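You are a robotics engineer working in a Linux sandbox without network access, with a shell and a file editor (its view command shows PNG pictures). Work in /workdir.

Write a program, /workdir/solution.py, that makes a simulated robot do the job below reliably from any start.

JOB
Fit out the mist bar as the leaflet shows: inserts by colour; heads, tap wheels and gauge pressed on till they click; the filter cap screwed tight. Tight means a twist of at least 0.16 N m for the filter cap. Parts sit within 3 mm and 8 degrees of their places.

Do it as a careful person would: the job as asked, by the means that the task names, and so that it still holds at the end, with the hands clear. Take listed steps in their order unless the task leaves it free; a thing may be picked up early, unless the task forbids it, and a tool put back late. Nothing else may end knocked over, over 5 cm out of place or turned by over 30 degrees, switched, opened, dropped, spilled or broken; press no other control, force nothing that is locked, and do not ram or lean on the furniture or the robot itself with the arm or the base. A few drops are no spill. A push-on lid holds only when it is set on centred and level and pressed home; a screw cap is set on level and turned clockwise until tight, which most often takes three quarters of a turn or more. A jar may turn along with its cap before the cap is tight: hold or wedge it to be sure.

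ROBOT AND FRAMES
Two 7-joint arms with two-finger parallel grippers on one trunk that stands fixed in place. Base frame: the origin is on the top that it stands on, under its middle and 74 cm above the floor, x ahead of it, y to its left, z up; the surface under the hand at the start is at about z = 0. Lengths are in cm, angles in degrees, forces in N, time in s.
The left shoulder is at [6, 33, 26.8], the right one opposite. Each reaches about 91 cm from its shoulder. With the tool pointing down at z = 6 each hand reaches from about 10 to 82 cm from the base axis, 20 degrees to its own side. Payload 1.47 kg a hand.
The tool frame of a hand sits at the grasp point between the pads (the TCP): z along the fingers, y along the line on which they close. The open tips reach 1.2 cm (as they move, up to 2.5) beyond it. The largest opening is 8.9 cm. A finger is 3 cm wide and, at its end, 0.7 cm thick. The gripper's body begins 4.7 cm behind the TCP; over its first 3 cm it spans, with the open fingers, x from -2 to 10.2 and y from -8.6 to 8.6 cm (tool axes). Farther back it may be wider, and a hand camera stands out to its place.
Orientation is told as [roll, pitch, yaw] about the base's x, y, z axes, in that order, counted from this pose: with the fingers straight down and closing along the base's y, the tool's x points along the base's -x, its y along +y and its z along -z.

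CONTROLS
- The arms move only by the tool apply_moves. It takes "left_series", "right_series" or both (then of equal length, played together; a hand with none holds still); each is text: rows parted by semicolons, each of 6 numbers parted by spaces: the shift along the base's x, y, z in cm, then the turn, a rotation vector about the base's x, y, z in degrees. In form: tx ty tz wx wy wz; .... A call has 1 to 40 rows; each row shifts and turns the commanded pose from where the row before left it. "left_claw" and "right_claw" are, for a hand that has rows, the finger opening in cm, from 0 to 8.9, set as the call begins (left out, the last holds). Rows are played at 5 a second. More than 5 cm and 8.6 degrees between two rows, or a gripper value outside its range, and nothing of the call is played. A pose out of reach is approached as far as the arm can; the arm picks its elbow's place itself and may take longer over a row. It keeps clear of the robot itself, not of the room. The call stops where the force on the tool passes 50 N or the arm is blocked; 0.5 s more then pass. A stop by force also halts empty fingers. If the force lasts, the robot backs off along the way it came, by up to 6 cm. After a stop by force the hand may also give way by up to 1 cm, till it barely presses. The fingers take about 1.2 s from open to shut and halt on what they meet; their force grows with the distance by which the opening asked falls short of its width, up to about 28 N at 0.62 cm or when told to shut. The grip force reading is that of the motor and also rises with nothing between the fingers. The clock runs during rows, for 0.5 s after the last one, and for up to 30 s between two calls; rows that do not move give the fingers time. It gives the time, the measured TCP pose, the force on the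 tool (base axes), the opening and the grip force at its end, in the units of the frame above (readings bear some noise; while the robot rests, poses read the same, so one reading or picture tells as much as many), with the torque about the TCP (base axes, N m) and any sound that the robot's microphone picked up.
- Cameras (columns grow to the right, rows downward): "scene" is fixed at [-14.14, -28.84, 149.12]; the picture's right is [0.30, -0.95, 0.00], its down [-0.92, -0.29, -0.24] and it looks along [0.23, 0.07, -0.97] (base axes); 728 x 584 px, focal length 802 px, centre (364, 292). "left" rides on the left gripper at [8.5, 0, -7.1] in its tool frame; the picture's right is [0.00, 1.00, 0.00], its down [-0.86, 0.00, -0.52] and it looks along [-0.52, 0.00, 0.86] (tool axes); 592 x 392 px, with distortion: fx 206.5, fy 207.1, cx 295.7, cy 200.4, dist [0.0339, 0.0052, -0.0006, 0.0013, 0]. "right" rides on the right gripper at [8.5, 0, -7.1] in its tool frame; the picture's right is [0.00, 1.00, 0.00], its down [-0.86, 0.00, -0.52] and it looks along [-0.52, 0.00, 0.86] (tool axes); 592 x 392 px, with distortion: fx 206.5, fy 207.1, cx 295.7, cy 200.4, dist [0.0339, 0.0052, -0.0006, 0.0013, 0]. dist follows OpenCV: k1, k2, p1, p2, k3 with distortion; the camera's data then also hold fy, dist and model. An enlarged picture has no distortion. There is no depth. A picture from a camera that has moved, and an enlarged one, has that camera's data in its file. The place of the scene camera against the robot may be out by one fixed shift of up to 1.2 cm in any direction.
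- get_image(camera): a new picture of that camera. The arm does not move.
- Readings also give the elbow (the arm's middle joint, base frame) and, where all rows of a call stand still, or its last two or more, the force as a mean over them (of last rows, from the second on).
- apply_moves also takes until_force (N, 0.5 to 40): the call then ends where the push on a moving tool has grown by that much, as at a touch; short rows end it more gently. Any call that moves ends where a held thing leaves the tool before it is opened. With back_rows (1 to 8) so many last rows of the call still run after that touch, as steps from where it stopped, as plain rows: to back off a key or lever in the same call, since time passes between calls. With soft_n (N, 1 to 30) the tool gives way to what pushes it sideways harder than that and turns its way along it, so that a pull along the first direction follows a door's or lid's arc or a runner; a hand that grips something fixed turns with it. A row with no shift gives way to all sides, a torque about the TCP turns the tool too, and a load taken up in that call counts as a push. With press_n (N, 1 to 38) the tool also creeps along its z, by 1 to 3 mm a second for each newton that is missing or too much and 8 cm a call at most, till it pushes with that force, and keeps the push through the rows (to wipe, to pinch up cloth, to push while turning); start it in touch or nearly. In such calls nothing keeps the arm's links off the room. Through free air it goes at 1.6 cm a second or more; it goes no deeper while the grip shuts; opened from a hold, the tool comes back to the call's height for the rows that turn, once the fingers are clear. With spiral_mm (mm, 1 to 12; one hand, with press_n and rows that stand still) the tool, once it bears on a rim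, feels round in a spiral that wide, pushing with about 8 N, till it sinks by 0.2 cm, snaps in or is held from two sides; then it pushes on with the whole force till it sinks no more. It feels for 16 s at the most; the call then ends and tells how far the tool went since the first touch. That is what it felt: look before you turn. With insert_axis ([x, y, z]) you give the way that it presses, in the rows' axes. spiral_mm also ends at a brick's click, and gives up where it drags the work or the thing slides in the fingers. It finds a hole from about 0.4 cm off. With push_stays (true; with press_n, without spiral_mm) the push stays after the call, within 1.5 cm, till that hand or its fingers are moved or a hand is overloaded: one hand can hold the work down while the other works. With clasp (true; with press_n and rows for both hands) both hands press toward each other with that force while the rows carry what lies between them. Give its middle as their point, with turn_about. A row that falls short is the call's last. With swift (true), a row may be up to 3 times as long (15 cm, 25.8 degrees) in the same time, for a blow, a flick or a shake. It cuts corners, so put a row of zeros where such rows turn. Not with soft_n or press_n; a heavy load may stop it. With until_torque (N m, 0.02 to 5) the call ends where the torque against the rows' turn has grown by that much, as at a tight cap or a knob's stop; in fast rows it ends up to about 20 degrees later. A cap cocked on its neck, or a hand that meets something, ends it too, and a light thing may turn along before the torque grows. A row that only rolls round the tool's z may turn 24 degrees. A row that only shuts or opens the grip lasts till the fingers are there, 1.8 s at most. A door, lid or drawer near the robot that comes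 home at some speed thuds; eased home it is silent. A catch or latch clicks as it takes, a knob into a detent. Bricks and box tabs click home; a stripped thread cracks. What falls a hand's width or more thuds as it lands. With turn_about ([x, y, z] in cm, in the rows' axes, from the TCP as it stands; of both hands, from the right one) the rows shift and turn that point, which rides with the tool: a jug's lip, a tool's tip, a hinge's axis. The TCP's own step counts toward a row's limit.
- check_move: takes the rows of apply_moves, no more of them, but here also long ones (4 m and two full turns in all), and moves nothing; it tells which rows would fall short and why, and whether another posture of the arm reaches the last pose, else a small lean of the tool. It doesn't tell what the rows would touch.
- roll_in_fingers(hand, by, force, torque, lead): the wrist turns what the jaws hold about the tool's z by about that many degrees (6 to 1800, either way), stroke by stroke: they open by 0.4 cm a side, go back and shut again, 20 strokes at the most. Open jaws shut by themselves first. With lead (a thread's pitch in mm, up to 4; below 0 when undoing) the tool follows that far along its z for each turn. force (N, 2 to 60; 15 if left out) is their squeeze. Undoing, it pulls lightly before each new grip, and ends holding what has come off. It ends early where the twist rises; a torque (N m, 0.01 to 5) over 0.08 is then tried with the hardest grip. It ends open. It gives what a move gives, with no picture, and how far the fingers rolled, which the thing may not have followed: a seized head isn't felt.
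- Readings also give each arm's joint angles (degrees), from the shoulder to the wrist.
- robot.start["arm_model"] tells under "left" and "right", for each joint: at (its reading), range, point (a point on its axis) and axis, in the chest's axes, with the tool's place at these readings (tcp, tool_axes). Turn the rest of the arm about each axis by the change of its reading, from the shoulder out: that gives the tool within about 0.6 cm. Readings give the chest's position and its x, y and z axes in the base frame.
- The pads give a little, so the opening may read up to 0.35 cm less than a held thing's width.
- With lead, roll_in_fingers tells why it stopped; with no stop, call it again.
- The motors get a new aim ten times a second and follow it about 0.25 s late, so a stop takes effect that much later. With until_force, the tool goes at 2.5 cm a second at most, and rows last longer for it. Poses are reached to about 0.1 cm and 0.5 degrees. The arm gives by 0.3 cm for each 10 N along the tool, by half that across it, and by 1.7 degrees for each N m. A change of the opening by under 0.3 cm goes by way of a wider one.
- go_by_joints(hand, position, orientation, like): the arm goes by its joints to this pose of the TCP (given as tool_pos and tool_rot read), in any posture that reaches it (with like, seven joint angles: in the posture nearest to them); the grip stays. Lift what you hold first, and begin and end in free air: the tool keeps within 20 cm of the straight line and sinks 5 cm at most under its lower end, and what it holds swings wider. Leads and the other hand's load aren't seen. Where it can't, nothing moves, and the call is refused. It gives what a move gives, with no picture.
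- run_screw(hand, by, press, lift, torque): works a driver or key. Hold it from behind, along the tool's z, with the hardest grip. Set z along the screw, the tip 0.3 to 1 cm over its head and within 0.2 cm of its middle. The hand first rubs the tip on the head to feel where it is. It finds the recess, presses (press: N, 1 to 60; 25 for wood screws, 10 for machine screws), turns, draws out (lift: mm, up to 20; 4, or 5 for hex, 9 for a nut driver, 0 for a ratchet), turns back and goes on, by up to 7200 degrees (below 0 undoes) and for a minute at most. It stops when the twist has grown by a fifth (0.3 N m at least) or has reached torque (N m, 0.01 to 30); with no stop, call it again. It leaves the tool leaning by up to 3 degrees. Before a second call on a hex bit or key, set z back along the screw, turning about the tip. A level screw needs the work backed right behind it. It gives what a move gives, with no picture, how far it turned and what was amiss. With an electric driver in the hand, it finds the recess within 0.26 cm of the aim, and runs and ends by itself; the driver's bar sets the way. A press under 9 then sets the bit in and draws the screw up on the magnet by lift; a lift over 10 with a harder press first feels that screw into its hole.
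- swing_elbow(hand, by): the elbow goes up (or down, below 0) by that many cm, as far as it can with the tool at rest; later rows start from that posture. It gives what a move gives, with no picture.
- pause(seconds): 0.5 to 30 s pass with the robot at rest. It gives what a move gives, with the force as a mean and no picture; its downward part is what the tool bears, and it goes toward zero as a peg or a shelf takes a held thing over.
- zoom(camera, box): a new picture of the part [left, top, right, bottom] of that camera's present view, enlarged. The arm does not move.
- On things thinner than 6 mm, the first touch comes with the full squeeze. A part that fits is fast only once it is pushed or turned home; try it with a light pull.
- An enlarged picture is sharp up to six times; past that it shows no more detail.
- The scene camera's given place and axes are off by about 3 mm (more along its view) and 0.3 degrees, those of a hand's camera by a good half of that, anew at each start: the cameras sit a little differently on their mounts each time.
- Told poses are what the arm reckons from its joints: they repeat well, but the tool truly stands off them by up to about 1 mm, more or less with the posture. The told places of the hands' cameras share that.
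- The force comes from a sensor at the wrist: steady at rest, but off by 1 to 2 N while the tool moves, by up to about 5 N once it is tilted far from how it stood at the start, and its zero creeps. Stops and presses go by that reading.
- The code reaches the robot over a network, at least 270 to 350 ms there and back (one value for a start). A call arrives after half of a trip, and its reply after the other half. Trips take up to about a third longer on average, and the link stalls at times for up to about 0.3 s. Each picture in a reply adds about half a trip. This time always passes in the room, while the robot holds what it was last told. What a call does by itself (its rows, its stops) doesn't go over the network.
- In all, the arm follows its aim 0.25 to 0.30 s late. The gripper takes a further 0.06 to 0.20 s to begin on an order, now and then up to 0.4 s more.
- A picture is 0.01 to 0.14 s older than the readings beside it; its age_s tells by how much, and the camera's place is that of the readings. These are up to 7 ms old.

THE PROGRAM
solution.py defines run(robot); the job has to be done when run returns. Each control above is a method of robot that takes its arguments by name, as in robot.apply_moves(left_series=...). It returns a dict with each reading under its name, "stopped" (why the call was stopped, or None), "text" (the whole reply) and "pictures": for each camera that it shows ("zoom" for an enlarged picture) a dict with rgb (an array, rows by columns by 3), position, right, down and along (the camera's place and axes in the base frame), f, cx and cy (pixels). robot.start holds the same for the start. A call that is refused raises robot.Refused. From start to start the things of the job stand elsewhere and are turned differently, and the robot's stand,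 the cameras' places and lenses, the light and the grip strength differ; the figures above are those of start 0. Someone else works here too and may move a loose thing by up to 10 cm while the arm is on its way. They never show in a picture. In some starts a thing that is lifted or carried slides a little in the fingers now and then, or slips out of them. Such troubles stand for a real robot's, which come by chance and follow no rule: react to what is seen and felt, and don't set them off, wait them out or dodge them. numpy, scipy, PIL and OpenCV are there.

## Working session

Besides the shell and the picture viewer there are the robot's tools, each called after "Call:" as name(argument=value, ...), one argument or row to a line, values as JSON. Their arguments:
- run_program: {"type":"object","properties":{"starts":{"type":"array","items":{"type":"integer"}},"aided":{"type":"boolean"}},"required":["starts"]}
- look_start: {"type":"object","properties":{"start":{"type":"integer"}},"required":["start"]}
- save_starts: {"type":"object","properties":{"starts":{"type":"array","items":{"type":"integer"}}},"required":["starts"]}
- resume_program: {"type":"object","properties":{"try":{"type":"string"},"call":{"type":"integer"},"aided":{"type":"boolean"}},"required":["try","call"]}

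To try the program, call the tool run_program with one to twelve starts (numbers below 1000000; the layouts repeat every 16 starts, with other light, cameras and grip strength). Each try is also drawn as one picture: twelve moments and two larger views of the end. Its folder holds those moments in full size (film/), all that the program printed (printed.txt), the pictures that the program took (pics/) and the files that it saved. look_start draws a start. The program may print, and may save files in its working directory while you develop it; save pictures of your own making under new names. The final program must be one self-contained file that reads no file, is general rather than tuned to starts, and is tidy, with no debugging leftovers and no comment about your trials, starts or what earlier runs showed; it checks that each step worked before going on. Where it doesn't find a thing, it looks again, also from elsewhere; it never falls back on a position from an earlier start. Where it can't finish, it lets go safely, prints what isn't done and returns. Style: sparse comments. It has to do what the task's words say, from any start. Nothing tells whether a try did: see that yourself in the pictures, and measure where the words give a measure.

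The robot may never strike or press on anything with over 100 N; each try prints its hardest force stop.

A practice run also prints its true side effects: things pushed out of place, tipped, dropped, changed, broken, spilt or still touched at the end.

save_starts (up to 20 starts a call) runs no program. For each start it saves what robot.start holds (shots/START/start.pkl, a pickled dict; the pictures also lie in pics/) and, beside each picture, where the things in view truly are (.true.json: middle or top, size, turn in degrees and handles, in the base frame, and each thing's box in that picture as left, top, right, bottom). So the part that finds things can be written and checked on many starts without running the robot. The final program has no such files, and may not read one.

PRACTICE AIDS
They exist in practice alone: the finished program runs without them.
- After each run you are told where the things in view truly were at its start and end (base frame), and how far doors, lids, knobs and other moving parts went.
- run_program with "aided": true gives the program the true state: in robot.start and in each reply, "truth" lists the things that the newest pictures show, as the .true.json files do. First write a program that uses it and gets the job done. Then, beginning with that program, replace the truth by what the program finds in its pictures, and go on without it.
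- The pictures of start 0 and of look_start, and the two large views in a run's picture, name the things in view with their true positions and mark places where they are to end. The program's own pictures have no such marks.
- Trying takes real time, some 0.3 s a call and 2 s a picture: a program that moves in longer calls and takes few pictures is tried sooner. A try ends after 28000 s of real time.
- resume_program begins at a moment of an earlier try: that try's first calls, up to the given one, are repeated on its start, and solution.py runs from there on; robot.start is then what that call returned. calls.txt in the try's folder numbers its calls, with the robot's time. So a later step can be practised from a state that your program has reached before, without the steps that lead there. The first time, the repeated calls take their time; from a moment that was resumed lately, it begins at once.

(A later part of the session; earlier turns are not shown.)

```bash
cd /workdir; ls dev; wc -l dev/p*.py solution.py; grep -n -E '^pick|!!' /tmp/mock14.txt | head -80
```

```text
base.py
build.sh
dbg.py
dims.py
e1.py
e10.py
e11.py
e12.py
e2.py
e3.py
e4.py
e5.py
e6.py
e7.py
e8.py
e9.py
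ed.py
ent.py
ex.sh
fk.py
ids.py
ih.py
lg.sh
lib.py
mkworld.py
mkworld2.py
mock.py
mock_extra.py
mockall.sh
mocks.sh
mont.py
p1_head.py
p2_shapes.py
p3_view.py
p4_scene.py
p5_arm.py
p6_grasp.py
p7_job.py
show.py
t_cal.py
t_cap.py
t_cap2.py
t_cl.py
t_cl2.py
t_cl3.py
t_cl4.py
t_col.py
t_det.py
t_dims.py
t_disc.py
t_ex.py
t_fk.py
t_fp.py
t_g.py
t_g2.py
t_g3.py
t_gv.py
t_ih.py
t_job.py
t_leaf.py
t_lf2.py
t_loc.py
t_ov.py
t_plan.py
t_probe.py
t_rt.py
t_sl.py
t_st.py
t_sv.py
t_sv2.py
t_tilts.py
t_tone.py
t_ws.py
truth.py
util.py
worlds
    55 dev/p1_head.py
   185 dev/p2_shapes.py
   187 dev/p3_view.py
   325 dev/p4_scene.py
   274 dev/p5_arm.py
   119 dev/p6_grasp.py
   573 dev/p7_job.py
  1770 solution.py
  3488 total
43:pick  <wheel [32.02 -2.31 0.86] l0.0 h0 s0.90> <wheel y-8.8> [] -> <right [32.02 -2.31 3.01 304.71 0.00] gap4.0 fin0 e0 room0.68 held[0.00 0.00 2.15]>
61:pick  <wheel [36.74 22.93 1.76] l0.0 h0 s0.90> <wheel y-4.4> [] -> <left [36.74 22.93 3.91 131.86 0.00] gap4.0 fin0 e0 room4.01 held[0.00 0.00 2.15]>
78:pick  <wheel [26.81 22.80 1.76] l0.0 h0 s0.90> <wheel y0.0> [] -> <left [26.81 22.80 3.91 123.89 0.00] gap4.0 fin0 e0 room6.61 held[0.00 0.00 2.15]>
95:pick  <wheel [57.78 21.67 0.86] l0.0 h0 s0.90> <wheel y4.4> [] -> <left [57.78 21.67 3.01 137.66 0.00] gap4.0 fin0 e0 room1.34 held[0.00 0.00 2.15]>
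112:pick  <wheel [16.42 30.65 0.86] l0.0 h0 s0.90> <wheel y8.8> [] -> <left [16.47 30.64 3.14 167.29 -30.00] gap4.0 fin-30 e0 room0.46 held[1.10 0.00 2.00]>
127:pick  <wheel [29.50 25.00 0.86] l0.0 h0 s0.90> <wheel y8.8> [] -> <left [29.50 25.00 3.01 116.20 0.00] gap4.0 fin0 e0 room5.71 held[0.00 0.00 2.15]>
145:pick  <red [33.04 -36.57 2.40] l0.0 h0 s0.90> <red y-8.8> [] -> <right [33.04 -36.57 5.37 247.48 0.00] gap2.8 fin0 e0 room0.79 held[0.00 0.00 2.97]>
166:pick  <blue [25.53 -14.71 1.50] l0.0 h0 s0.90> <blue y-4.4> [] -> <right [25.53 -14.71 4.47 298.12 0.00] gap2.8 fin0 e0 room0.84 held[0.00 0.00 2.97]>
207:!! there is no way to grip the yellow insert
239:!! there is no way to grip the yellow insert
271:!! there is no way to grip the yellow insert
303:!! there is no way to grip the yellow insert
336:!! there is no way to grip the yellow insert
368:!! there is no way to grip the yellow insert
400:!! there is no way to grip the yellow insert
433:!! there is no way to grip the yellow insert
465:pick  <yellow [12.45 -27.22 1.50] l0.0 h0 s0.90> <yellow y0.0> [  ] -> <right [13.97 -25.86 3.75 221.86 -25.00] gap2.8 fin-25 e2 room0.40 held[-0.90 0.00 2.90]>
480:pick  <yellow [26.50 -18.50 1.50] l0.0 h0 s0.90> <yellow y0.0> [] -> <right [26.50 -18.50 4.47 275.27 0.00] gap2.8 fin0 e0 room5.12 held[0.00 0.00 2.97]>
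501:pick  <blue [18.70 -35.60 1.50] l0.0 h0 s0.90> <blue y4.4> [] -> <right [18.90 -35.59 3.83 183.43 -25.00] gap2.8 fin-25 e0 room0.52 held[0.80 0.00 2.20]>
515:pick  <blue [35.50 -41.00 1.50] l0.0 h0 s0.90> <blue y4.4> [] -> <right [35.50 -41.00 4.47 224.83 0.00] gap2.8 fin0 e0 room2.82 held[0.00 0.00 2.97]>
536:pick  <red [29.05 -37.49 2.40] l0.0 h0 s0.90> <red y8.8> [] -> <right [29.05 -37.49 5.37 228.98 0.00] gap2.8 fin0 e0 room4.34 held[0.00 0.00 2.97]>
557:pick  <head [30.62 -27.53 3.60] l0.0 h0 s0.90> <head y-8.8> [] -> <right [30.62 -27.53 5.00 267.53 0.00] gap4.4 fin0 e0 room3.32 held[0.00 0.00 1.40]>
574:pick  <head [16.29 -40.59 2.70] l0.0 h0 s0.90> <head y-4.4> [] -> <right [17.45 -40.41 3.81 188.59 -25.00] gap4.4 fin-25 e0 room1.98 held[-0.60 0.00 1.50]>
588:pick  <head [29.50 -41.00 2.70] l0.0 h0 s0.90> <head y-4.4> [] -> <right [29.50 -41.00 4.10 236.20 0.00] gap4.4 fin0 e0 room4.81 held[0.00 0.00 1.40]>
605:pick  <head [12.66 -48.56 2.70] l0.0 h0 s0.90> <head y0.0> [] -> <right [13.98 -49.09 3.77 158.17 -15.00] gap4.4 fin-15 e0 room5.79 held[-1.10 0.00 1.40]>
619:pick  <head [16.00 -56.00 2.70] l0.0 h0 s0.90> <head y0.0> [] -> <right [16.00 -56.00 4.10 173.50 0.00] gap4.4 fin0 e0 room5.93 held[0.00 0.00 1.40]>
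640:pick  <head [54.24 -36.32 1.40] l90.0 h3 s0.90> <head y4.4> [  ] -> <right [52.60 -36.41 3.57 183.00 20.00] gap3.3 fin20 e0 room-0.14 held[0.80 0.00 2.60]>
658:pick  <head [43.00 -36.50 1.40] l90.0 h-5 s0.90> <head y4.4> [  ] -> <right [43.26 -36.52 3.38 174.60 -25.00] gap4.4 fin65 e0 room1.42 held[0.60 0.00 1.90]>
668:!! the right wrist has no room
675:!! the right wrist has no room
682:!! the right wrist has no room
701:pick  <head [52.99 -40.63 1.40] l90.0 h-1 s0.90> <head y4.4> [  ] -> <right [53.33 -40.64 3.40 179.00 -30.00] gap4.4 fin60 e0 room1.56 held[0.70 0.00 1.90]>
718:pick  <head [49.00 -41.00 2.70] l0.0 h0 s0.90> <head y4.4> [] -> <right [49.00 -41.00 4.10 229.46 0.00] gap4.4 fin0 e0 room1.29 held[0.00 0.00 1.40]>
739:pick  <head [20.50 -54.50 1.40] l90.0 h64 s0.90> <head y8.8> [  ] -> <right [20.65 -54.19 3.40 244.00 -30.00] gap4.4 fin60 e0 room2.23 held[0.70 0.00 1.90]>
756:pick  <head [20.50 -54.50 2.70] l0.0 h0 s0.90> <head y8.8> [] -> <right [20.50 -54.50 4.10 184.00 0.00] gap4.4 fin0 e0 room2.47 held[0.00 0.00 1.40]>
774:pick  <gauge [18.60 7.77 1.35] l0.0 h0 s0.90> <gauge y13.8> [] -> <left [18.60 7.77 3.54 71.54 0.00] gap5.2 fin0 e0 room10.17 held[0.00 0.00 2.19]>
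792:pick  <screen [26.98 -10.26 2.10] l0.0 h0 s0.90> <screen y19.2> [] -> <right [26.98 -10.26 5.56 272.31 0.00] gap4.0 fin0 e0 room4.65 held[0.00 0.00 3.46]>
814:pick  <cap [46.67 33.24 2.50] l0.0 h0 s0.90> <cap y19.2> [] -> <left [46.67 33.24 4.80 135.34 0.00] gap6.5 fin0 e0 room11.71 held[0.00 0.00 2.30]>
828:!! layout 14: fitted 18 calls 813 pics 130 clock 820 cpu 113
```

```bash
cd /workdir; cat dev/p1_head.py dev/p5_arm.py
```

```text
"""Fits out the seedling mist bar: tap wheels, inserts, heads, gauge, filter screen, filter cap.

Lengths are in cm, angles in degrees, forces in N.
"""
import itertools
from contextlib import suppress
from dataclasses import dataclass, field
from functools import cached_property, lru_cache

import cv2
import numpy as np
from scipy.linalg import block_diag
from scipy.ndimage import gaussian_filter1d
from scipy.spatial import ConvexHull
from scipy.spatial.transform import Rotation

UP = np.array([0.0, 0.0, 1.0])


def unit(v):
    v = np.asarray(v, float)
    return v / (np.linalg.norm(v, axis=-1, keepdims=True) + 1e-12)


def heading(deg):
    return np.array([np.cos(np.radians(deg)), np.sin(np.radians(deg)), 0.0])


def bearing(v):
    return np.degrees(np.arctan2(v[1], v[0]))


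def turned(deg):
    return (deg + 180.0) % 360.0 - 180.0


def angle(a, b):
    return np.degrees(np.arccos(np.clip(np.dot(a, b), -1, 1)))


def spin(rotvec):
    return Rotation.from_rotvec(rotvec).as_matrix()


def flat(a, b):
    return float(np.hypot(a[0] - b[0], a[1] - b[1]))


def ramp(x, low, high):
    return np.clip((x - low) / (high - low), 0, 1)


def ring(centre, r, count=16):
    t = np.linspace(0, 2 * np.pi, count, endpoint=False)
    return centre + r * np.c_[np.cos(t), np.sin(t), 0 * t]


# ---------------------------------------------------------------- arms

TOOL_DOWN = np.diag([-1.0, 1.0, -1.0])
WIDE_OPEN, PAD_HALF, PAD_LENGTH = 8.9, 1.5, 4.3
SHOULDER, WRIST_BACK, WRIST_ASIDE = 26.8, 24.7, 7.6
HOUSING_HALF, HOUSING_RADIUS = 5.5, 4.5
PARKED_JOINTS = [-41, -31, 0, 131, 0, 80, -86]


class Stuck(Exception):
    """A step did not go as planned."""


class Missing(Stuck):
    """A part is nowhere on the table."""


class Lost(Stuck):
    def __init__(self, kind, place):
        super().__init__(f"the {named(kind)} is not where it should be")
        self.kind, self.place = kind, place


def named(kind):
    return f"{kind} insert" if kind in INSERTS else kind


def attitude(yaw, tilt):
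    """Tool axes; a positive tilt raises the camera's side."""
    return spin(UP * np.radians(yaw)) @ TOOL_DOWN @ spin([0, np.radians(tilt), 0])


def series(rows):
    return ";".join(" ".join(f"{v:.4f}" for v in row) for row in rows)


def tip_reach(gap):
    return float(np.interp(gap, (0, 1, 2, 3, 4, 5, 6, 8.9), (2.44, 2.52, 2.53, 2.49, 2.41, 2.29, 2.12, 1.23)))


def hand_pieces(gap):
    """The gripper as (corners in tool axes, margin), fingers first."""
    def piece(zs, xs, near, far, margin):
        return np.array([(x, y, z) for z, ys in zip(zs, (near, far)) for x in xs for y in ys], float), margin

    tip, y, pieces = tip_reach(gap), gap / 2, []
    for s in (1, -1):
        pad, back = s * (y + np.array([0, 0.7])), s * (y + np.array([0.7, 1.3]))
        pieces += [piece((tip, tip - PAD_LENGTH), (-PAD_HALF, PAD_HALF), pad, pad, 0.12),
                   piece((tip - 1, tip - PAD_LENGTH), (-0.8, 0.8), back, back, 0.1),
                   piece((tip - 3.7, tip - 7.3), (-1.5, 1.5), (s * y, s * (y + 2.4)), (0, s * (y + 5.2)), 0.4)]
    return pieces + [piece((-4.7, -8), (-2, 3.8), (-5.3, 5.3), (-5.3, 5.3), 0.7),
                     piece((-8, -18), (-3.8, 3.8), (-5.3, 5.3), (-5.3, 5.3), 0.8),
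                     piece((-18, -28.5), (-4, 4), (-4, 4), (-4, 4), 1.0),
                     piece((-9.3, -14), (-5.8, -3.8), (-2.2, 2.2), (-2.2, 2.2), 0.4),
                     piece((-6.4, -9.8), (3.8, 10.5), (-1.9, 1.9), (-1.9, 1.9), 0.7)]


@lru_cache
def hand_points(gap):
    points, margins = [], []
    for corners, margin in hand_pieces(gap):
        c = corners.reshape(2, 2, 2, 3)
        sizes = [np.linalg.norm(np.diff(c, axis=k), axis=-1).max() for k in range(3)]
        shares = [np.linspace(0, 1, int(size / (0.3 + 1.4 * margin)) + 2) for size in sizes]
        grid = np.array([f for f in itertools.product(*shares) if min(f) == 0 or max(f) == 1])
        a, b, d = (np.c_[1 - f, f] for f in grid.T)
        points.append(np.einsum("ni,nj,nk,ijkl->nl", a, b, d, c))
        margins.append(np.full(len(grid), margin))
    return np.vstack(points), np.concatenate(margins)


class Arm:
    """One arm with its camera. A pose is (x, y, z, yaw, tilt)."""

    def __init__(self, robot, name):
        self.robot, self.name, self.state = robot, name, robot.start
        self.side = 1 if name == "left" else -1
        shoulder = np.array(robot.start["arm_model"][name]["point"][1], float)
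        self.base = (shoulder + robot.start["chest position"]) * [1, 1, 0]
        self.other_base = self.base * [1, -1, 1]
        self.fix = np.zeros(6)
        self.lens = View(robot.start["pictures"][name])
        self.mount = (self.lens.told_eye - self.position) @ self.rotation
        self.mount_axes = self.lens.told_axes @ self.rotation
        self.heard, self.held, self.parked = [], None, False

    def reading(self, key):
        return np.array(self.state[f"{self.name}_{key}"], float)

    @property
    def position(self):
        return self.reading("tool_pos")

    @property
    def rotation(self):
        return Rotation.from_euler("xyz", self.reading("tool_rot"), degrees=True).as_matrix() @ TOOL_DOWN

    @property
    def gap(self):
        return float(self.reading("finger_gap"))

    @property
    def roll(self):
        """The bearing of the wrist from the tool's axis, in tool axes."""
        return 180 + self.side * self.reading("joint angles")[6]

    @property
    def pose(self):
        r = self.rotation
        yaw, wound = bearing(r[:, 1]) - 90, self.azimuth(self.position) + self.roll
        return np.r_[self.position, wound + turned(yaw - wound), np.degrees(np.arctan2(r[2, 0], -r[2, 2]))]

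    def azimuth(self, point):
        return bearing(point[:2] - self.base[:2])

    def twist(self, pose):
        """Yaw against the arm's own direction; the wrist cannot pass through 0 or 360."""
        return (pose[3] - self.azimuth(pose)) % 360

    def wrist(self, pose):
        """The wrist's middle with the elbow up, and the direction from the tool's axis toward it."""
        along = attitude(*pose[3:])[:, 2]
        behind = pose[:3] - WRIST_BACK * along
        elbow = self.base + 52 * UP + 0.2 * (behind - self.base) * [1, 1, 0] - behind
        aside = unit(elbow - along * (elbow @ along))
        return behind + WRIST_ASIDE * aside, aside

    def housing(self, pose, roll=None):
        """Points along the wrist's crosswise housing, at that roll or else at the likely one."""
        axes = attitude(*pose[3:])
        aside = self.wrist(pose)[1] if roll is None else axes @ heading(roll)
        middle = pose[:3] - WRIST_BACK * axes[:, 2] + WRIST_ASIDE * aside
        return middle + np.outer((-1, 0, 1), HOUSING_HALF * np.cross(axes[:, 2], aside))

    def stretch(self, pose):
        return np.linalg.norm(self.wrist(pose)[0] - self.base - SHOULDER * UP)

    def within_reach(self, pose):
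        wrist, aside = self.wrist(pose)
        twist, roll = self.twist(pose), bearing(aside @ attitude(*pose[3:])) % 360
        return (flat(wrist - WRIST_ASIDE * aside, self.base) > 17.8 and abs(twist - roll) < 130
                and np.linalg.norm(wrist - self.base - SHOULDER * UP) < 63.3
                and min(twist, roll) > 12 and max(twist, roll) < 348
                and min(flat(point, self.other_base) for point in (pose, wrist)) > 21)

    def hull(self, pose, gap, held):
        """Points on the hand, what it holds and the wrist, each with the margin that it needs."""
        points, margins = hand_points(round(gap, 1))
        extra = held.corners[::2] if held else np.zeros((0, 3))
        points = np.vstack([pose[:3] + np.vstack([points, extra]) @ attitude(*pose[3:]).T, self.housing(pose)])
        return points, np.r_[margins, np.full(len(extra), 0.2), np.full(3, HOUSING_RADIUS + 0.5)]

    def lowest(self, pose, gap):
        """The height of the lowest point of hand and wrist, whichever way the wrist is turned."""
        points, margins = self.hull(pose, gap, self.held)
        return min(np.min(points[:, 2] - margins), self.housing(pose, 145)[:, 2].min() - HOUSING_RADIUS)

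    def clearance(self, pose, gap, obstacles, held=None, floor=-9.0):
        """Room to spare between the hand, with what it holds, and the obstacles or the robot itself."""
        points, margins = self.hull(pose, gap, held)
        room = min(np.min(points[:, 2] - margins) - floor,
                   np.min(np.hypot(*(points - self.base)[:, :2].T) - np.where(points[:, 2] < 9.5, 8.0, 7.0)),
                   np.min(np.linalg.norm(points - self.other_base - SHOULDER * UP, axis=1) - margins) - 12)
        for thing in obstacles:
            if thing.distance(pose[:3]) < (14 if abs(pose[4]) < 20 else 34):
                spare = np.min(thing.distance(points) - margins)
                room = min(room, max(spare, spare / thing.give))
        return room

    def holding(self):
        return self.held is not None and abs(self.gap - 2 * self.held.shape.radius) < 0.45

    def carried(self):
        return self.held.moved(self.rotation, self.position)

    def path(self, start, goal, stride, turn):
        """Poses from start to goal, swinging about the arm's base."""
        a, b = (np.r_[flat(p, self.base), self.azimuth(p), p[2:]] for p in (start, goal))
        b[3] = b[1] + self.twist(goal)
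        if not -12 < a[3] - a[1] < 372:
            a[3] = a[1] + self.twist(start)
        length = np.linalg.norm((b - a)[:3] * [1, np.radians(max(a[0], b[0])), 1])
        count = int(max(1, np.ceil(length / stride), np.ceil(np.hypot(*(b - a)[3:]) / turn)))
        steps = a + (b - a) * np.arange(1, count + 1)[:, None] / count
        return [np.r_[(self.base + s[0] * heading(s[1]))[:2], s[2:]] for s in steps]

    def rows(self, goals, stride, turn, rest=0):
        pose, rotation, rows = self.pose, self.rotation, []
        for goal in goals:
            for step in self.path(pose, np.array(goal, float), stride, turn):
                after = attitude(*step[3:])
                change = Rotation.from_matrix(after @ rotation.T).as_rotvec(degrees=True)
                rows.append(np.r_[step[:3] - pose[:3], change])
                pose, rotation = step, after
            rows += [np.zeros(6)] * rest
        return rows

    def call(self, control, **arguments):
        try:
            self.state = getattr(self.robot, control)(**arguments)
        except self.robot.Refused as refusal:
            raise Stuck(str(refusal)) from refusal
        self.heard += [line for line in self.state["text"].splitlines() if line.startswith("heard")]
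        return self.state["stopped"]

    def heard_click(self):
        return any("snap" in sound or "click" in sound for sound in self.heard)

    def play(self, rows, gap=None, **options):
        self.parked = False
        if gap is not None:
            options[f"{self.name}_claw"] = float(np.clip(gap, 0, WIDE_OPEN))
        for first in range(0, len(rows), 40):
            stopped = self.call("apply_moves", **{f"{self.name}_series": series(rows[first:first + 40])}, **options)
            if stopped:
                return stopped
        return None

    def go(self, *goals, gap=None):
        """Moves through free air."""
        stopped = self.play(self.rows(goals, 7, 18, rest=1), gap, swift=True)
        if stopped or np.linalg.norm(self.position - goals[-1][:3]) > 1.0:
            raise Stuck(f"the {self.name} arm stopped on its way")

    @property
    def tangled(self):
        """Whether the elbow has swung out or a link has turned over, which costs reach."""
        aside = (self.reading("elbow") - self.base) @ heading(self.azimuth(self.position) + 90)
        return abs(aside) > 17 or np.abs(self.reading("joint angles")[[2, 4]]).max() > 90

    def untangle(self):
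        with suppress(Stuck):
            self.call("go_by_joints", hand=self.name, position=self.position.tolist(),
                      orientation=self.reading("tool_rot").tolist(), like=PARKED_JOINTS)

    def reaches(self, *goals):
        rows = self.rows(goals, 7, 18)
        if len(rows) > 40:
            rows = self.rows(goals, 15, 40)[:40]
        return "fall short" not in self.robot.check_move(**{f"{self.name}_series": series(rows)})["text"]

    def feel(self, *goals, force, stride=0.5):
        """Moves slowly and leaves no push behind; true where a touch ended the move."""
        touched = bool(self.play(self.rows(goals, stride, 3, rest=1), until_force=force))
        if not touched and np.linalg.norm(self.reading("ft_force")) > 5:
            self.play([np.r_[np.clip(self.position - goals[-1][:3], -1, 1), 0, 0, 0]])
        return touched

    def back_off(self):
        """Rises, then draws toward the middle of its reach."""
        raised = self.pose + [0, 0, 6, 0, 0]
        radial = np.clip(35 - flat(raised, self.base), -6, 6) * heading(self.azimuth(raised))
        self.feel(raised, raised + np.r_[radial, 0, 0], force=5, stride=1)

    def grip(self, gap):
        self.play([np.zeros(6)] * 3, gap)

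    def picture(self, point, zoom):
        """An enlarged picture centred on the point."""
        q = self.mount_axes @ ((point - self.position) @ self.rotation - self.mount)
        half = self.lens.size / 2 / zoom
        centre = np.clip(self.lens.c + self.lens.f * q[:2] / max(q[2], 1.0), half, self.lens.size - half)
        reply = self.robot.zoom(camera=self.name, box=np.r_[centre - half, centre + half].tolist())
        view = View(reply["pictures"]["zoom"], self.fix.copy())
        view.hand = [Block(self.position + corners @ self.rotation.T) for corners, _ in hand_pieces(self.gap)[:6]]
        return view

    def viewpoint(self, point, yaw, tilt, distance):
        """The pose that shows the point clear of the fingers, in the upper half of the picture."""
        sight = unit(self.mount_axes[2] - 0.44 * self.mount_axes[1])
        return np.r_[point - attitude(yaw, tilt) @ (self.mount + distance * sight), yaw, tilt]
```

```bash
cd /workdir; cat dev/p6_grasp.py dev/p7_job.py
```

```text
# ---------------------------------------------------------------- grasps

LOWEST_TILT, HIGHEST_TILT = -32, 71
STEEP, VERY_STEEP = 40, 62  # from these tilts on, the wrist can hang down to the parts, and to the table
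FINAL_TILTS = (0, -15, -25, -30, 20, 45, 60, 65, 70)
CRAMPED = 15  # with the wrist nearer to the shoulder than this, the elbow has to swing out


@dataclass
class Grasp:
    arm: Arm
    pose: np.ndarray
    gap: float
    held: Solid  # the part in tool axes
    final_tilt: float  # the tool's tilt for setting it down
    lying: bool  # whether it then lies
    edge: int  # how far out toward an edge of the pads it is held, from -2 to 2
    room: float
    merit: float

    def unlike(self, other):
        """By how many degrees two grasps of a part differ."""
        return (abs(turned(self.pose[3] - other.pose[3])) + abs(self.pose[4] - other.pose[4])
                + abs(self.final_tilt - other.final_tilt) + 90 * (self.arm is not other.arm)
                + 25 * abs(self.edge - other.edge))


def down_in_tool(tilt):
    return attitude(0, tilt).T @ -UP


@lru_cache(maxsize=None)
def pad_spot(kind, axis_tilt, first, last, edge):
    """Where on the pads a part is held best when it is turned between two supports.

    `axis_tilt` is the tool's tilt at which the part stands upright; `first` and `last` are the tool's
    tilt and the height of the part's centre over the support. Returns the centre in tool axes and the
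    length of the contact.
    """
    shape = SHAPES[kind]
    tip = tip_reach(2 * shape.radius)
    if axis_tilt == last[0] == 0:
        return np.array([0, 0, tip + shape.tips - shape.height / 2]), 1.5
    centres = np.array([(x, 0, z) for x in np.arange(-3.5, 3.5, 0.1) for z in np.arange(-1, 4.5, 0.1)])
    heights = np.linspace(*shape.band, 30)
    contact = centres[:, None] - (heights - shape.height / 2)[:, None] * down_in_tool(axis_tilt)
    depth = np.minimum(PAD_HALF - np.abs(contact[..., 0]), PAD_LENGTH / 2 - np.abs(contact[..., 2] - tip + PAD_LENGTH / 2))
    length = ramp(depth, 0, 0.3).mean(1) * np.ptp(shape.band)
    spare = np.min([height + (centres - tip * UP) @ down_in_tool(tilt) - PAD_HALF * abs(down_in_tool(tilt)[0])
                    for tilt, height in (first, last)], axis=0)
    merit = np.minimum(length, 1.5) + 0.6 * np.minimum(spare, 0.9)
    if edge:
        merit = 0.5 * merit + (length > 1 - 0.3 * abs(edge)) * (9 + edge * centres @ down_in_tool(first[0] + 90))
    best = np.argmax(np.where(spare >= 0.15, merit, -1))
    return centres[best], float(length[best])


def approaches(part, outward):
    """Yields (part, yaw, lean): the fingers close across the part, and tilting by `lean` would right it."""
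    if part.lean < 1:
        yield from ((part, outward + turn, 0) for turn in range(0, 360, 15))
    elif part.lean > 179:
        yield from ((part, outward + turn, lean) for turn in range(0, 360, 15) for lean in (180, -180))
    else:
        for way in [part, part.flipped()] if part.kind in REVERSIBLE and part.lean > 60 else [part]:
            for aside in (0, 7, -7, 14, -14):
                yield way, bearing(way.axis) + 180 + aside, way.lean
                yield way, bearing(way.axis) + aside, -way.lean


def grasps(part, arms, obstacles):
    """The ways to take the part that leave room, to set it down standing or else lying."""
    shape = part.shape
    support = max(level for level in (*LEVELS, BAR_TOP) if level < max(part.centre[2] - part.depth, 0) + 0.1)
    near = [thing for thing in obstacles if thing.distance(part.centre) < 36]
    nearest = min(arms, key=lambda arm: flat(part.centre, arm.base))
    hemmed = flat(part.centre, nearest.base) < 15 or any(thing.distance(part.centre) < 1.5 for thing in near)
    edges = range(-2, 3) if hemmed else (0,)
    ways = approaches(part, nearest.azimuth(part.centre))
    for (way, yaw, lean), final, lying, edge in itertools.product(ways, FINAL_TILTS, (False, True), edges):
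        axis_tilt = final + 90 * np.sign(lean) * lying
        tilt = axis_tilt - lean
        if not LOWEST_TILT <= tilt <= HIGHEST_TILT or lying and abs(lean) < 60:
            continue
        centre, contact = pad_spot(part.kind, axis_tilt, (round(tilt), round(part.centre[2] - support, 2)),
                                   (final, shape.radius if lying else shape.height / 2), edge)
        pose = np.r_[part.centre - attitude(yaw, tilt) @ centre, yaw, tilt]
        held = Solid(part.kind, centre, -down_in_tool(axis_tilt))
        askew = angle(attitude(yaw, tilt) @ held.axis, way.axis)
        slack = 0.5 * np.ptp(shape.band) * np.sin(np.radians(askew))
        for arm in [arm for arm in arms if contact > 0.35 and arm.within_reach(pose)]:
            openings = []
            for extra in (0.8, 0.5, 0.25):
                gap = 2 * (shape.radius + extra + slack)
                room = arm.clearance(pose, gap, near)
                if room > -0.35:
                    openings.append((2 * min(room, 0.5) - (room < 0.2) - 2 * (room < 0) + extra, gap, room))
                if not -0.9 < room < 0.2:
                    break
            if openings:
                merit, gap, room = max(openings)
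                merit += (1.5 * min(contact, 1.2) - 0.04 * askew - 2.2 * lying - 0.5 * abs(edge)
                          - 0.01 * (max(abs(tilt), abs(final)) + flat(pose, arm.base)) - 0.08 * max(tilt - VERY_STEEP, 0)
                          - max(CRAMPED - arm.stretch(pose), 0) - 0.1 * max(30 - flat(pose, arm.other_base), 0))
                yield Grasp(arm, pose, gap, held, final, lying, edge, room, merit)


def pose_for(held, point, yaw, tilt):
    """The pose that brings the held part's lowest point, under its centre, to the point."""
    carried = held.moved(attitude(yaw, tilt), 0)
    return np.r_[point + UP * carried.depth - carried.centre, yaw, tilt]


def level_tilt(held, near):
    """The tilt, close to `near`, at which the held part stands or lies level."""
    upright = np.degrees(np.arctan2(held.axis[0], -held.axis[2]))
    return near + turned(4 * (upright - near)) / 4


# ---------------------------------------------------------------- the job

TIME_LIMIT = 2400  # s
TRAVEL_FLOOR = 6.5  # above any loose part
CAP_TWIST, CAP_PITCH_MM, CAP_SEAT = 0.24, 2, 4.6


@dataclass(eq=False)
class Slot:
    kind: str
    x: float
    y: float
    mouth: float  # height at which the part begins to go on
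    seat: float = BAR_TOP

    @property
    def clicks(self):
        return self.kind in ("wheel", "head", "gauge")

    def shares_place(self, other):
        return (self.x, self.y) == (other.x, other.y)


def slots(bar):
    """The places in the leaflet's order."""
    row = [(k - 2) * PITCH for k in range(5)]
    return ([Slot("wheel", STEM_ROW, y, STEM_TOP) for y in row]
            + [Slot(colour, 0, y, SOCKET_TOP) for colour, y in zip(bar.colours, row)]
            + [Slot("head", 0, y, SOCKET_TOP) for y in row]
            + [Slot("gauge", *GAUGE_STEM, STEM_TOP), Slot("screen", *NECK, NECK_TOP),
               Slot("cap", *NECK, NECK_TOP, CAP_SEAT)])


class Bench:
    """What stands on the table, and how the arms move and look among it."""

    def __init__(self, robot):
        self.arms = [Arm(robot, name) for name in ("left", "right")]
        self.stands = [pillar(arm.base, r, height) for arm in self.arms for r, height in ((6.5, 1), (5, 24))]
        self.stands.append(pillar(np.array([-2.0, 0, 0]), 5, 40))
        self.bar, self.furniture, self.loose, self.filled, self.overview = None, [], [], [], []

    @property
    def fitted(self):
        return [standing(slot.kind, self.bar.at(slot.x, slot.y, slot.seat)) for slot in self.filled]

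    @property
    def fixtures(self):
        return self.stands + self.furniture + self.fitted + (self.bar.blocks() if self.bar else [])

    def obstacles(self, *without):
        return self.fixtures + [part for part in self.loose if part not in without]

    def nearest_arm(self, point):
        return min(self.arms, key=lambda arm: flat(point, arm.base))

    def routes(self, arm, goal, gap):
        """Lists of waypoints over everything on the way, the lowest first."""
        start, obstacles = arm.pose, self.obstacles()

        def room(pose, floor=TRAVEL_FLOOR):
            return arm.clearance(pose, gap, obstacles, arm.held, floor)

        def above(pose, height, aside):
            away = (pose[:3] - self.nearest_arm(pose).base) * [1, 1, 0]
            shift = aside * unit(away) * (np.linalg.norm(away) < 26)
            return np.r_[pose[:2] + shift[:2], max(pose[2], height), pose[3:]]

        def in_front(pose, radius):
            azimuth = np.clip(arm.azimuth(pose), -45, 45)
            return np.r_[(arm.base + radius * heading(azimuth))[:2], pose[2], azimuth + arm.twist(pose), 0]

        for height, radius, aside in itertools.product((11, 13.5, 16, 20, 26, 34), (0, 40, 27), (0, 6)):
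            ends = [above(pose, height, aside) for pose in (start, goal)]
            slants = [(low, high) for low, high in zip((start, goal), ends) if flat(low, high) > 0]
            stops = ends[:1] + [in_front(end, radius) for end in ends if radius] + ends[1:]
            steps = [ends[0]]
            for stop in stops[1:]:
                steps += arm.path(steps[-1], stop, 3, 12)
            if ((slants or not aside) and all(map(arm.within_reach, steps[4:-1]))
                    and all(arm.lowest(p, gap) > TRAVEL_FLOOR + 0.8 for p in ends)
                    and all(room(p, -9) > min(room(low, -9), 0.2) - 0.1
                            for low, high in slants for p in np.linspace(low, high, 12))
                    and all(room(p) > 0.8 for p in steps[2:-1])):
                stops = [start] + stops + [goal]
                yield [b for a, b in zip(stops, stops[1:]) if np.abs(a - b).max() > 0.01] or [goal]

    def wrist_clear(self, arm, pose):
        """Whether the wrist, turned as it is now, would have room at that pose."""
        points = arm.housing(pose, arm.roll)
        room = [thing.distance(points).min() for thing in self.obstacles() if thing not in self.stands]
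        return pose[4] < STEEP or min(points[:, 2].min() - LEVELS[1], *room) > HOUSING_RADIUS

    def sink(self, arm, goal, last):
        """Lowers a steep hand in steps while the wrist would have room at the last pose; else takes it away."""
        for pose in arm.path(arm.pose, goal, 3, 18):
            if not self.wrist_clear(arm, last):
                self.park(arm)
                return False
            arm.go(pose)
        return True

    def touch_down(self, arm, *goals, **options):
        if not self.wrist_clear(arm, goals[-1]):
            raise Stuck(f"the {arm.name} wrist has no room")
        return arm.feel(*goals, **options)

    def move(self, arm, goal, gap=None, then=()):
        """Goes to the goal by a route from which the arm can go on to `then`; false where there is none."""
        for stops in itertools.islice(self.routes(arm, goal, max(arm.gap, gap or 0)), 4):
            if arm.reaches(*stops, *then):
                if goal[4] >= STEEP:
                    arm.go(arm.pose, *stops[:-1], gap=gap)
                    return self.sink(arm, goal, [goal, *then][-1])
                arm.go(*stops, gap=gap)
                return True
        return False

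    def park(self, arm):
        if arm.parked:
            return
        for _ in range(3):
            if self.move(arm, np.r_[arm.base + [24, 21 * arm.side, 32], 135 * arm.side, 0]):
                break
            arm.back_off()
        else:
            raise Stuck(f"the {arm.name} arm cannot get out of the way")
        arm.parked = True
        if arm.tangled:
            arm.untangle()

    def travel(self, arm, goal, gap=None, then=()):
        """Moves one arm, with the other out of its way; false where it cannot get there."""
        self.park(next(other for other in self.arms if other is not arm))
        if arm.tangled:
            if arm.held and self.move(arm, goal, gap, then):
                return True
            self.park(arm)
        return self.move(arm, goal, gap, then)

    def look(self, arm, point, yaw, tilt=0, distance=22, zoom=2.2):
        """A picture of the point from the free viewpoint that is nearest to the one asked for."""
        options = itertools.product(range(-180, 180, 15), {tilt, 0, 20, -15, -25}, (0, 5, 12))
        obstacles, refused = self.obstacles(), []
        for turn, lean, farther in sorted(options, key=lambda o: abs(o[0]) + 2 * abs(o[1] - tilt) + 6 * o[2]):
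            pose = arm.viewpoint(point, yaw + turn, lean, distance + farther)
            if (len(refused) < 6 and all(np.abs(pose - other).sum() > 25 for other in refused) and arm.within_reach(pose)
                    and arm.clearance(pose, arm.gap, obstacles, floor=TRAVEL_FLOOR) > 1.2):
                if self.travel(arm, pose):
                    view = arm.picture(point, zoom)
                    view.fixtures = self.fixtures
                    return view
                refused.append(pose)
        raise Stuck("there is no free viewpoint")

    def wide_looks(self, arm, requests):
        """Pictures for those of the (point, yaw, tilt, distance) that can be taken."""
        views = []
        for request in requests:
            with suppress(Stuck):
                views.append(self.look(arm, *request, zoom=1.8))
        return views

    def survey(self):
        """Finds everything on the table, and calibrates both hand cameras on the bar."""
        for arm in self.arms:
            arm.play(arm.rows([np.r_[arm.position[:2], 36, arm.pose[3:]]], 4, 8))
        for x in (35, 46, 26):
            views = {arm: self.wide_looks(arm, [(np.array([x, arm.side * y, 0]), 90 * arm.side, 7, 46)
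                                                for y in (59, 42, 25, 8)]) for arm in self.arms}
            self.overview = sum(views.values(), [])
            bar = find_bar(self.overview)
            if bar:
                break
        else:
            raise Stuck("the bar was not found")
        self.bar, self.furniture = bar, find_leaflet(self.overview, bar) + find_cloth(self.overview)
        for arm in reversed(self.arms):
            views[arm] += self.wide_looks(arm, [(bar.at(-1, 0, BAR_TOP), bar.yaw + arm.side * yaw, *rest)
                                                for yaw, *rest in ((90, -25, 17), (180, 0, 24), (270, -25, 17))])
            for view in views[arm]:
                view.fix = arm.fix
            for reach in (0.6, 0.6, 1.0, 0.6):
                self.bar, share = fit_bar(self.bar, views[arm], 1.0, reach, fix=arm.fix)
                if share > 0.75:
                    break
        for view in self.overview:
            view.fixtures = self.fixtures
        self.loose = find_parts(self.overview)

    def update(self, view):
        """Brings the list of loose parts in line with a new picture; returns the parts that it shows."""
        found = find_parts([view])
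        self.loose = [part for part in self.loose
< truncated lines 316-404 >
...            return part, options
        return parts[0], []

    def hover(self, part, slot):
        """Brings a hand over the part, ready for the best grasp that it can reach; returns that grasp."""
        refused = []
        for grasp in self.ranked_grasps(part, slot):
            if len(refused) < 8 and all(grasp.unlike(other) >= 25 for other in refused):
                self.failed.append(grasp)
                height = max(grasp.pose[2], part.centre[2] + part.depth + 4)
                if self.travel(grasp.arm, np.r_[grasp.pose[:2], height, grasp.pose[3:]], grasp.gap, [grasp.pose]):
                    return grasp
                refused.append(grasp)
        raise Stuck(f"there is no way to grip the {named(part.kind)}")

    def handy(self, part, slot):
        """Whether a part that rests so is easy to take further."""
        return any(grasp.room > 0.6 and grasp.arm.stretch(grasp.pose) > CRAMPED + 1
                   and (self.direct(grasp, slot) if part.lean < 10 else not grasp.lying)
                   for grasp in grasps(part, self.arms, self.obstacles()))

    def resting_places(self, arm, tilt, slot):
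        """Poses that set the held part on a level, free spot from where it can go on to the slot."""
        start, held, obstacles = arm.pose, arm.held, self.obstacles()
        points = np.array([(x, y, 0.0) for x in np.arange(16, 50, 1.5) for y in np.arange(-56, 56, 1.5)])
        free = np.min([thing.distance(points + UP * 0.5) for thing in obstacles], axis=0) - held.shape.radius
        away = np.array([np.linalg.norm(points - a.base, axis=1) for a in self.arms])
        served = away[[self.serves(a, slot) for a in self.arms]].min(0, initial=np.inf) < 61
        carry = np.linalg.norm(points[:, :2] - start[:2], axis=1)
        keep = served & (away.min(0) > 24.5) & (free > 3) & (carry >= (0 if held.kind == slot.kind else 15))
        cost = (carry[keep] / 30 - np.minimum(free[keep], 6) / 3
                + 8 * np.maximum(roughness(self.overview, points[keep]), 0.2))
        gap = 2 * held.shape.radius + 1.4
        twists = [t for t in range(30, 360, 30) if tilt < VERY_STEEP or abs(t - 180) > 75]  # these keep the wrist up
        offered = []
        for point in points[keep][np.argsort(cost)[:200]]:
            for twist in sorted(twists, key=lambda twist: abs(twist - arm.twist(start))):
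                pose = pose_for(held, point, arm.azimuth(point) + twist, tilt)
                if (all(flat(pose, other) > 6 or abs(turned(pose[3] - other[3])) > 75 for other in offered)
                        and arm.within_reach(pose) and arm.stretch(pose) < 58 and arm.clearance(pose, gap, obstacles) > 1
                        and self.handy(held.moved(attitude(*pose[3:]), pose[:3]), slot)):
                    offered.append(pose)
                    yield pose

    def rake(self, arm, part):
        """One finger has landed on a board's edge: draws the part away from that side."""
        pose, across, unloaded = arm.pose, arm.rotation[:, 1], arm.reading("moment")
        arm.play([np.r_[0, 0, -0.3, 0, 0, 0]] + [np.zeros(6)] * 3)
        away = -across * np.sign(np.cross(UP, arm.reading("moment") - unloaded) @ across)
        arm.play([np.r_[0, 0, 0.4, 0, 0, 0]])
        goal = pose + np.r_[(arm.gap / 2 + 1.4) * away + 0.1 * UP, 0, 0]
        if arm.clearance(goal, arm.gap, self.obstacles(part)) > 0:
            arm.feel(goal, force=5)
            part.centre = part.centre + (arm.position - pose[:3]) * [1, 1, 0] - 0.8 * away

    def pick(self, part, slot, views):
        """Hovers over the part, checks its place once more, and grips it; returns the grasp."""
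        grasp = self.hover(part, slot)
        arm = grasp.arm
        view = arm.picture(part.centre, 2.2)
        self.loose.remove(part)
        part = locate(part, views + [view])
        if fit_solid(part, [view], [0.2, 0.2, 0.001, 0.01, 0.01, 0.01], 0.2).score < 0.3:
            raise Lost(part.kind, part.centre)
        self.loose.append(part)
        options = [g for g in grasps(part, [arm], self.obstacles(part)) if g.unlike(grasp) < 15]
        if not options:
            raise Stuck(f"the {named(part.kind)} does not rest as it seemed to")
        grasp = min(options, key=grasp.unlike)
        if abs(arm.gap - grasp.gap) > 0.3:
            arm.grip(grasp.gap)
        touched = self.touch_down(arm, np.r_[grasp.pose[:2], arm.position[2] - 0.3, grasp.pose[3:]], grasp.pose, force=4)
        short = np.linalg.norm(arm.position - grasp.pose[:3])
        if short > min(0.65, part.shape.radius / 2):
            if touched and part.lean > 60 and short < LEVELS[1]:
                self.rake(arm, part)
            raise Stuck(f"the fingers did not get down around the {named(part.kind)}")
        if touched:
            arm.play([np.r_[0, 0, 0.08, 0, 0, 0]])
        arm.grip(0)
        self.loose.remove(part)
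        arm.held = Solid(part.kind, (part.centre - arm.position) @ arm.rotation * [1, 0, 1], grasp.held.axis)
        if not arm.holding():
            arm.held = None
            arm.grip(grasp.gap)
            raise Lost(part.kind, part.centre)
        self.failed.pop()
        return grasp

    def measure_held(self, arm, view):
        if not arm.holding():
            raise Stuck(f"the {named(arm.held.kind)} left the fingers")
        axes = arm.rotation
        arm.held = in_fingers(arm.carried(), view, axes).moved(axes.T, -arm.position @ axes)

    def release(self, arm, extra):
        arm.held = None
        arm.play([np.zeros(6)] * 5, arm.gap + extra)

    def carry_aside(self, arm, tilt, slot):
        """Brings the held part over a resting place; returns the pose that sets it down level there."""
        for pose in itertools.islice(self.resting_places(arm, tilt, slot), 10):
            if self.travel(arm, pose + [0, 0, LEVELS[1] + 1.2, 0, 0], then=[pose]):
                point = arm.carried().centre * [1, 1, 0]
                self.measure_held(arm, arm.picture(arm.carried().centre, 2.5))
                tilt = np.clip(level_tilt(arm.held, tilt), LOWEST_TILT - 3, HIGHEST_TILT + 3)
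                return pose_for(arm.held, point, pose[3], tilt)
        raise Stuck("there is no free spot to set a part down")

    def set_down(self, arm, tilt, slot):
        pose = self.carry_aside(arm, tilt, slot)
        if abs(pose[4] - tilt) > 8:
            pose = self.carry_aside(arm, pose[4], slot)
        self.touch_down(arm, pose + [0, 0, LEVELS[1] + 0.7, 0, 0], pose - [0, 0, 0.4, 0, 0], force=2.5, stride=0.2)
        self.loose.append(arm.carried())
        self.loose[-1].score = 1.0
        self.release(arm, 1.4)

    def align(self, arm, slot, height):
        """Measures the held part and the bar in one picture; returns the pose with its foot on the slot at z = 0."""
        yaw = self.fitting_yaw(arm)
        pose = pose_for(arm.held, self.bar.at(slot.x, slot.y), yaw, level_tilt(arm.held, 0))
        if not self.travel(arm, pose + [0, 0, height, 0, 0], then=[pose + [0, 0, slot.seat, 0, 0]]):
            self.unreached.append((arm, slot))
            raise Stuck(f"the {arm.name} arm has no way to the bar")
        view, hiding = arm.picture(arm.carried().at(0), 1.9), self.fitted + [arm.carried()]
        bar, share = fit_bar(self.bar, [view], 1.0, 0.5, hiding, view.fix)
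        if share < 0.6 and slot.kind != "cap":
            bar, share = fit_bar(bar, [view], 1.0, 0.5, hiding, view.fix)
        if share < 0.15 and slot.kind != "cap":  # the cap hides most of the marks
            raise Lost("bar", bar.origin)
        if share < 0.4:
            bar, view.fix = self.bar, arm.fix
        self.measure_held(arm, view)
        tilt = level_tilt(arm.held, 0)
        if abs(tilt) > (3 if slot.kind == "cap" else 12):
            raise Stuck(f"the {named(slot.kind)} has turned in the fingers")
        return pose_for(arm.held, bar.at(slot.x, slot.y), yaw, tilt)

    def enter(self, arm, slot):
        """Brings the held part past the slot's mouth; returns the pose with its foot at z = 0."""
        top = max([slot.mouth] + [s.seat + SHAPES[s.kind].height for s in self.filled if s.shares_place(slot)])
        inside = slot.mouth - (0.15 if slot.kind == "cap" else 0.55)
        for aside in (0, 0, 0.15, -0.15):
            pose = self.align(arm, slot, top + 2)
            pose[:3] += aside * heading(pose[3])
            if not arm.feel(pose + [0, 0, top + 0.6, 0, 0], force=6):
                arm.feel(pose + [0, 0, inside - 0.3, 0, 0], force=7 if slot.clicks else 3.5, stride=0.3)
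            if inside < arm.position[2] - pose[2] < top + 0.35 and slot.kind != "cap" and arm.holding():
                arm.play([np.zeros(6)] * 3, press_n=12 if slot.clicks else 5, spiral_mm=4)
            if not arm.holding():
                raise Stuck(f"the {named(slot.kind)} left the fingers")
            if arm.position[2] - pose[2] < inside:
                return np.r_[arm.position[:2], pose[2:]]
        raise Stuck(f"the {named(slot.kind)} does not go on")

    def press(self, arm, slot, force):
        """Presses on the part's top with the closed fingertips; returns how far it stands above its seat."""
        pose = np.r_[arm.position[:2], slot.seat + SHAPES[slot.kind].height + tip_reach(0), arm.pose[3], 0]
        arm.go(pose + [0, 0, 2.2, 0, 0])
        arm.grip(0)
        arm.feel(pose - [0, 0, 0.9, 0, 0], force=force, stride=0.25)
        return arm.position[2] - pose[2]

    def screw(self, arm, slot):
        """Rolls the cap on until the twist is reached; true if it is then down on its seat."""
        grip = np.r_[arm.position[:2], CAP_SEAT + 1.2 + tip_reach(arm.gap), arm.pose[3], 0]
        arm.held = None
        for _ in range(4):
            arm.call("roll_in_fingers", hand=arm.name, by=1440, force=30, torque=CAP_TWIST, lead=CAP_PITCH_MM)
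            if "torque asked" in arm.state["text"]:
                return abs(self.press(arm, slot, 4)) < 0.25
            arm.grip(7)
            arm.feel(np.r_[grip[:3], arm.pose[3], 0], force=5)
        return False

    def retake(self, arm, slot, rise):
        """Grips a part again that stands proud on its slot."""
        shape = SHAPES[slot.kind]
        reach = tip_reach(2 * shape.radius) + shape.tips
        arm.play([np.r_[0, 0, 0.4, 0, 0, 0]] + [np.zeros(6)] * 4, 2 * shape.radius + 1.0)
        arm.feel(np.r_[arm.position[:2], slot.seat + rise + reach, arm.pose[3], 0], force=4)
        arm.grip(0)
        arm.held = Solid(slot.kind, UP * (reach - shape.height / 2), -UP)

    def fit(self, arm, slot):
        """Puts the held part on; returns whether it is home."""
        arm.heard.clear()
        pose = self.enter(arm, slot)
        if slot.kind == "cap":
            return self.screw(arm, slot)
        deeper, force, leeway = (0.75, 17, 0.6) if slot.clicks else (0.3, 3.5, 0.35)
        if not (slot.clicks and arm.heard_click()):
            arm.feel(pose + [0, 0, slot.seat - deeper, 0, 0], force=force, stride=0.25)
        if slot.clicks:
            if not arm.heard_click() and arm.carried().at(0)[2] > slot.seat + leeway:
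                arm.play([np.zeros(6)] * 3, press_n=14, spiral_mm=3)
            if arm.heard_click():
                self.release(arm, 0.9)
                return True
            self.measure_held(arm, arm.picture(arm.carried().at(0), 1.9))
        if arm.carried().at(0)[2] < slot.seat + leeway:
            self.release(arm, 0.9)
            rise = self.press(arm, slot, 26 if slot.clicks else 3)
            if rise < -0.4:
                raise Lost(slot.kind, arm.position)
            if slot.clicks and arm.heard_click() or rise < (0.1 if slot.clicks else 0.3):
                return True
            self.retake(arm, slot, rise)
        raise Stuck(f"the {named(slot.kind)} does not go down to its seat")

    def attempt(self, slot):
        """Takes a part one step toward the slot; returns whether it is home, or None while it is still loose."""
        part, options = self.choose(slot)
        arm = options[0].arm if options else self.nearest_arm(part.centre)
        part, views = self.examine(arm, part, options[0].pose[3] if options else 90 * arm.side, self.failures(part) > 0)
        grasp = self.pick(part, slot, views)
        if part.kind == slot.kind and self.direct(grasp, slot):
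            return self.fit(grasp.arm, slot)
        return self.set_down(grasp.arm, grasp.final_tilt, slot)

    def empty_hands(self, slot):
        for arm in self.arms:
            if arm.holding():
                self.set_down(arm, level_tilt(arm.held, arm.pose[4]), slot)
            elif arm.held:
                kind, arm.held = arm.held.kind, None
                raise Lost(kind, arm.position)

    def fill(self, slot):
        """Keeps at the slot, taking up each mishap; returns whether its part is home."""
        strays = []
        for step in range(10):
            if max(arm.state["clock"] for arm in self.arms) > TIME_LIMIT:
                break
            try:
                if step in (4, 7):  # the arm's posture may be the obstacle
                    for arm in self.arms:
                        self.park(arm)
                self.empty_hands(slot)
                while strays:
                    stray = strays.pop()
                    if stray.kind == "bar":
                        self.survey()
                    else:
                        self.glance(stray.place)
                home = self.attempt(slot)
                if home is not None:
                    self.filled.append(slot)
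                    return home
            except Stuck as trouble:
                print(trouble)
                if isinstance(trouble, Missing):
                    break
                if isinstance(trouble, Lost):
                    strays.append(trouble)
                    self.last_seen[trouble.kind] = trouble.place
        return False

    def withdraw(self, slot):
        """Puts down whatever is still held, and takes both hands away."""
        with suppress(Stuck):
            self.empty_hands(slot)
        for arm in self.arms:
            with suppress(Stuck):
                if arm.held:
                    if arm.pose[4] > STEEP:
                        self.park(arm)
                    arm.feel(arm.pose * [1, 1, 0, 1, 1], force=2.5)
                    self.release(arm, 1.4)
                self.park(arm)


def run(robot):
    job = Job(robot)
    try:
        job.survey()
    except Stuck as trouble:
        print(f"Nothing is done: {trouble}")
        return
    places, done = slots(job.bar), []
    for slot in 2 * places:
        beneath = [other for other in places[:places.index(slot)] if other.shares_place(slot)]
        if slot not in job.filled and all(other in done for other in beneath) and job.fill(slot):
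            done.append(slot)
    job.withdraw(places[-1])
    for slot in places:
        if slot not in done:
            print(f"Not done: the {named(slot.kind)} {slot.y + 2 * PITCH:.1f} cm along the bar from the first socket")
```

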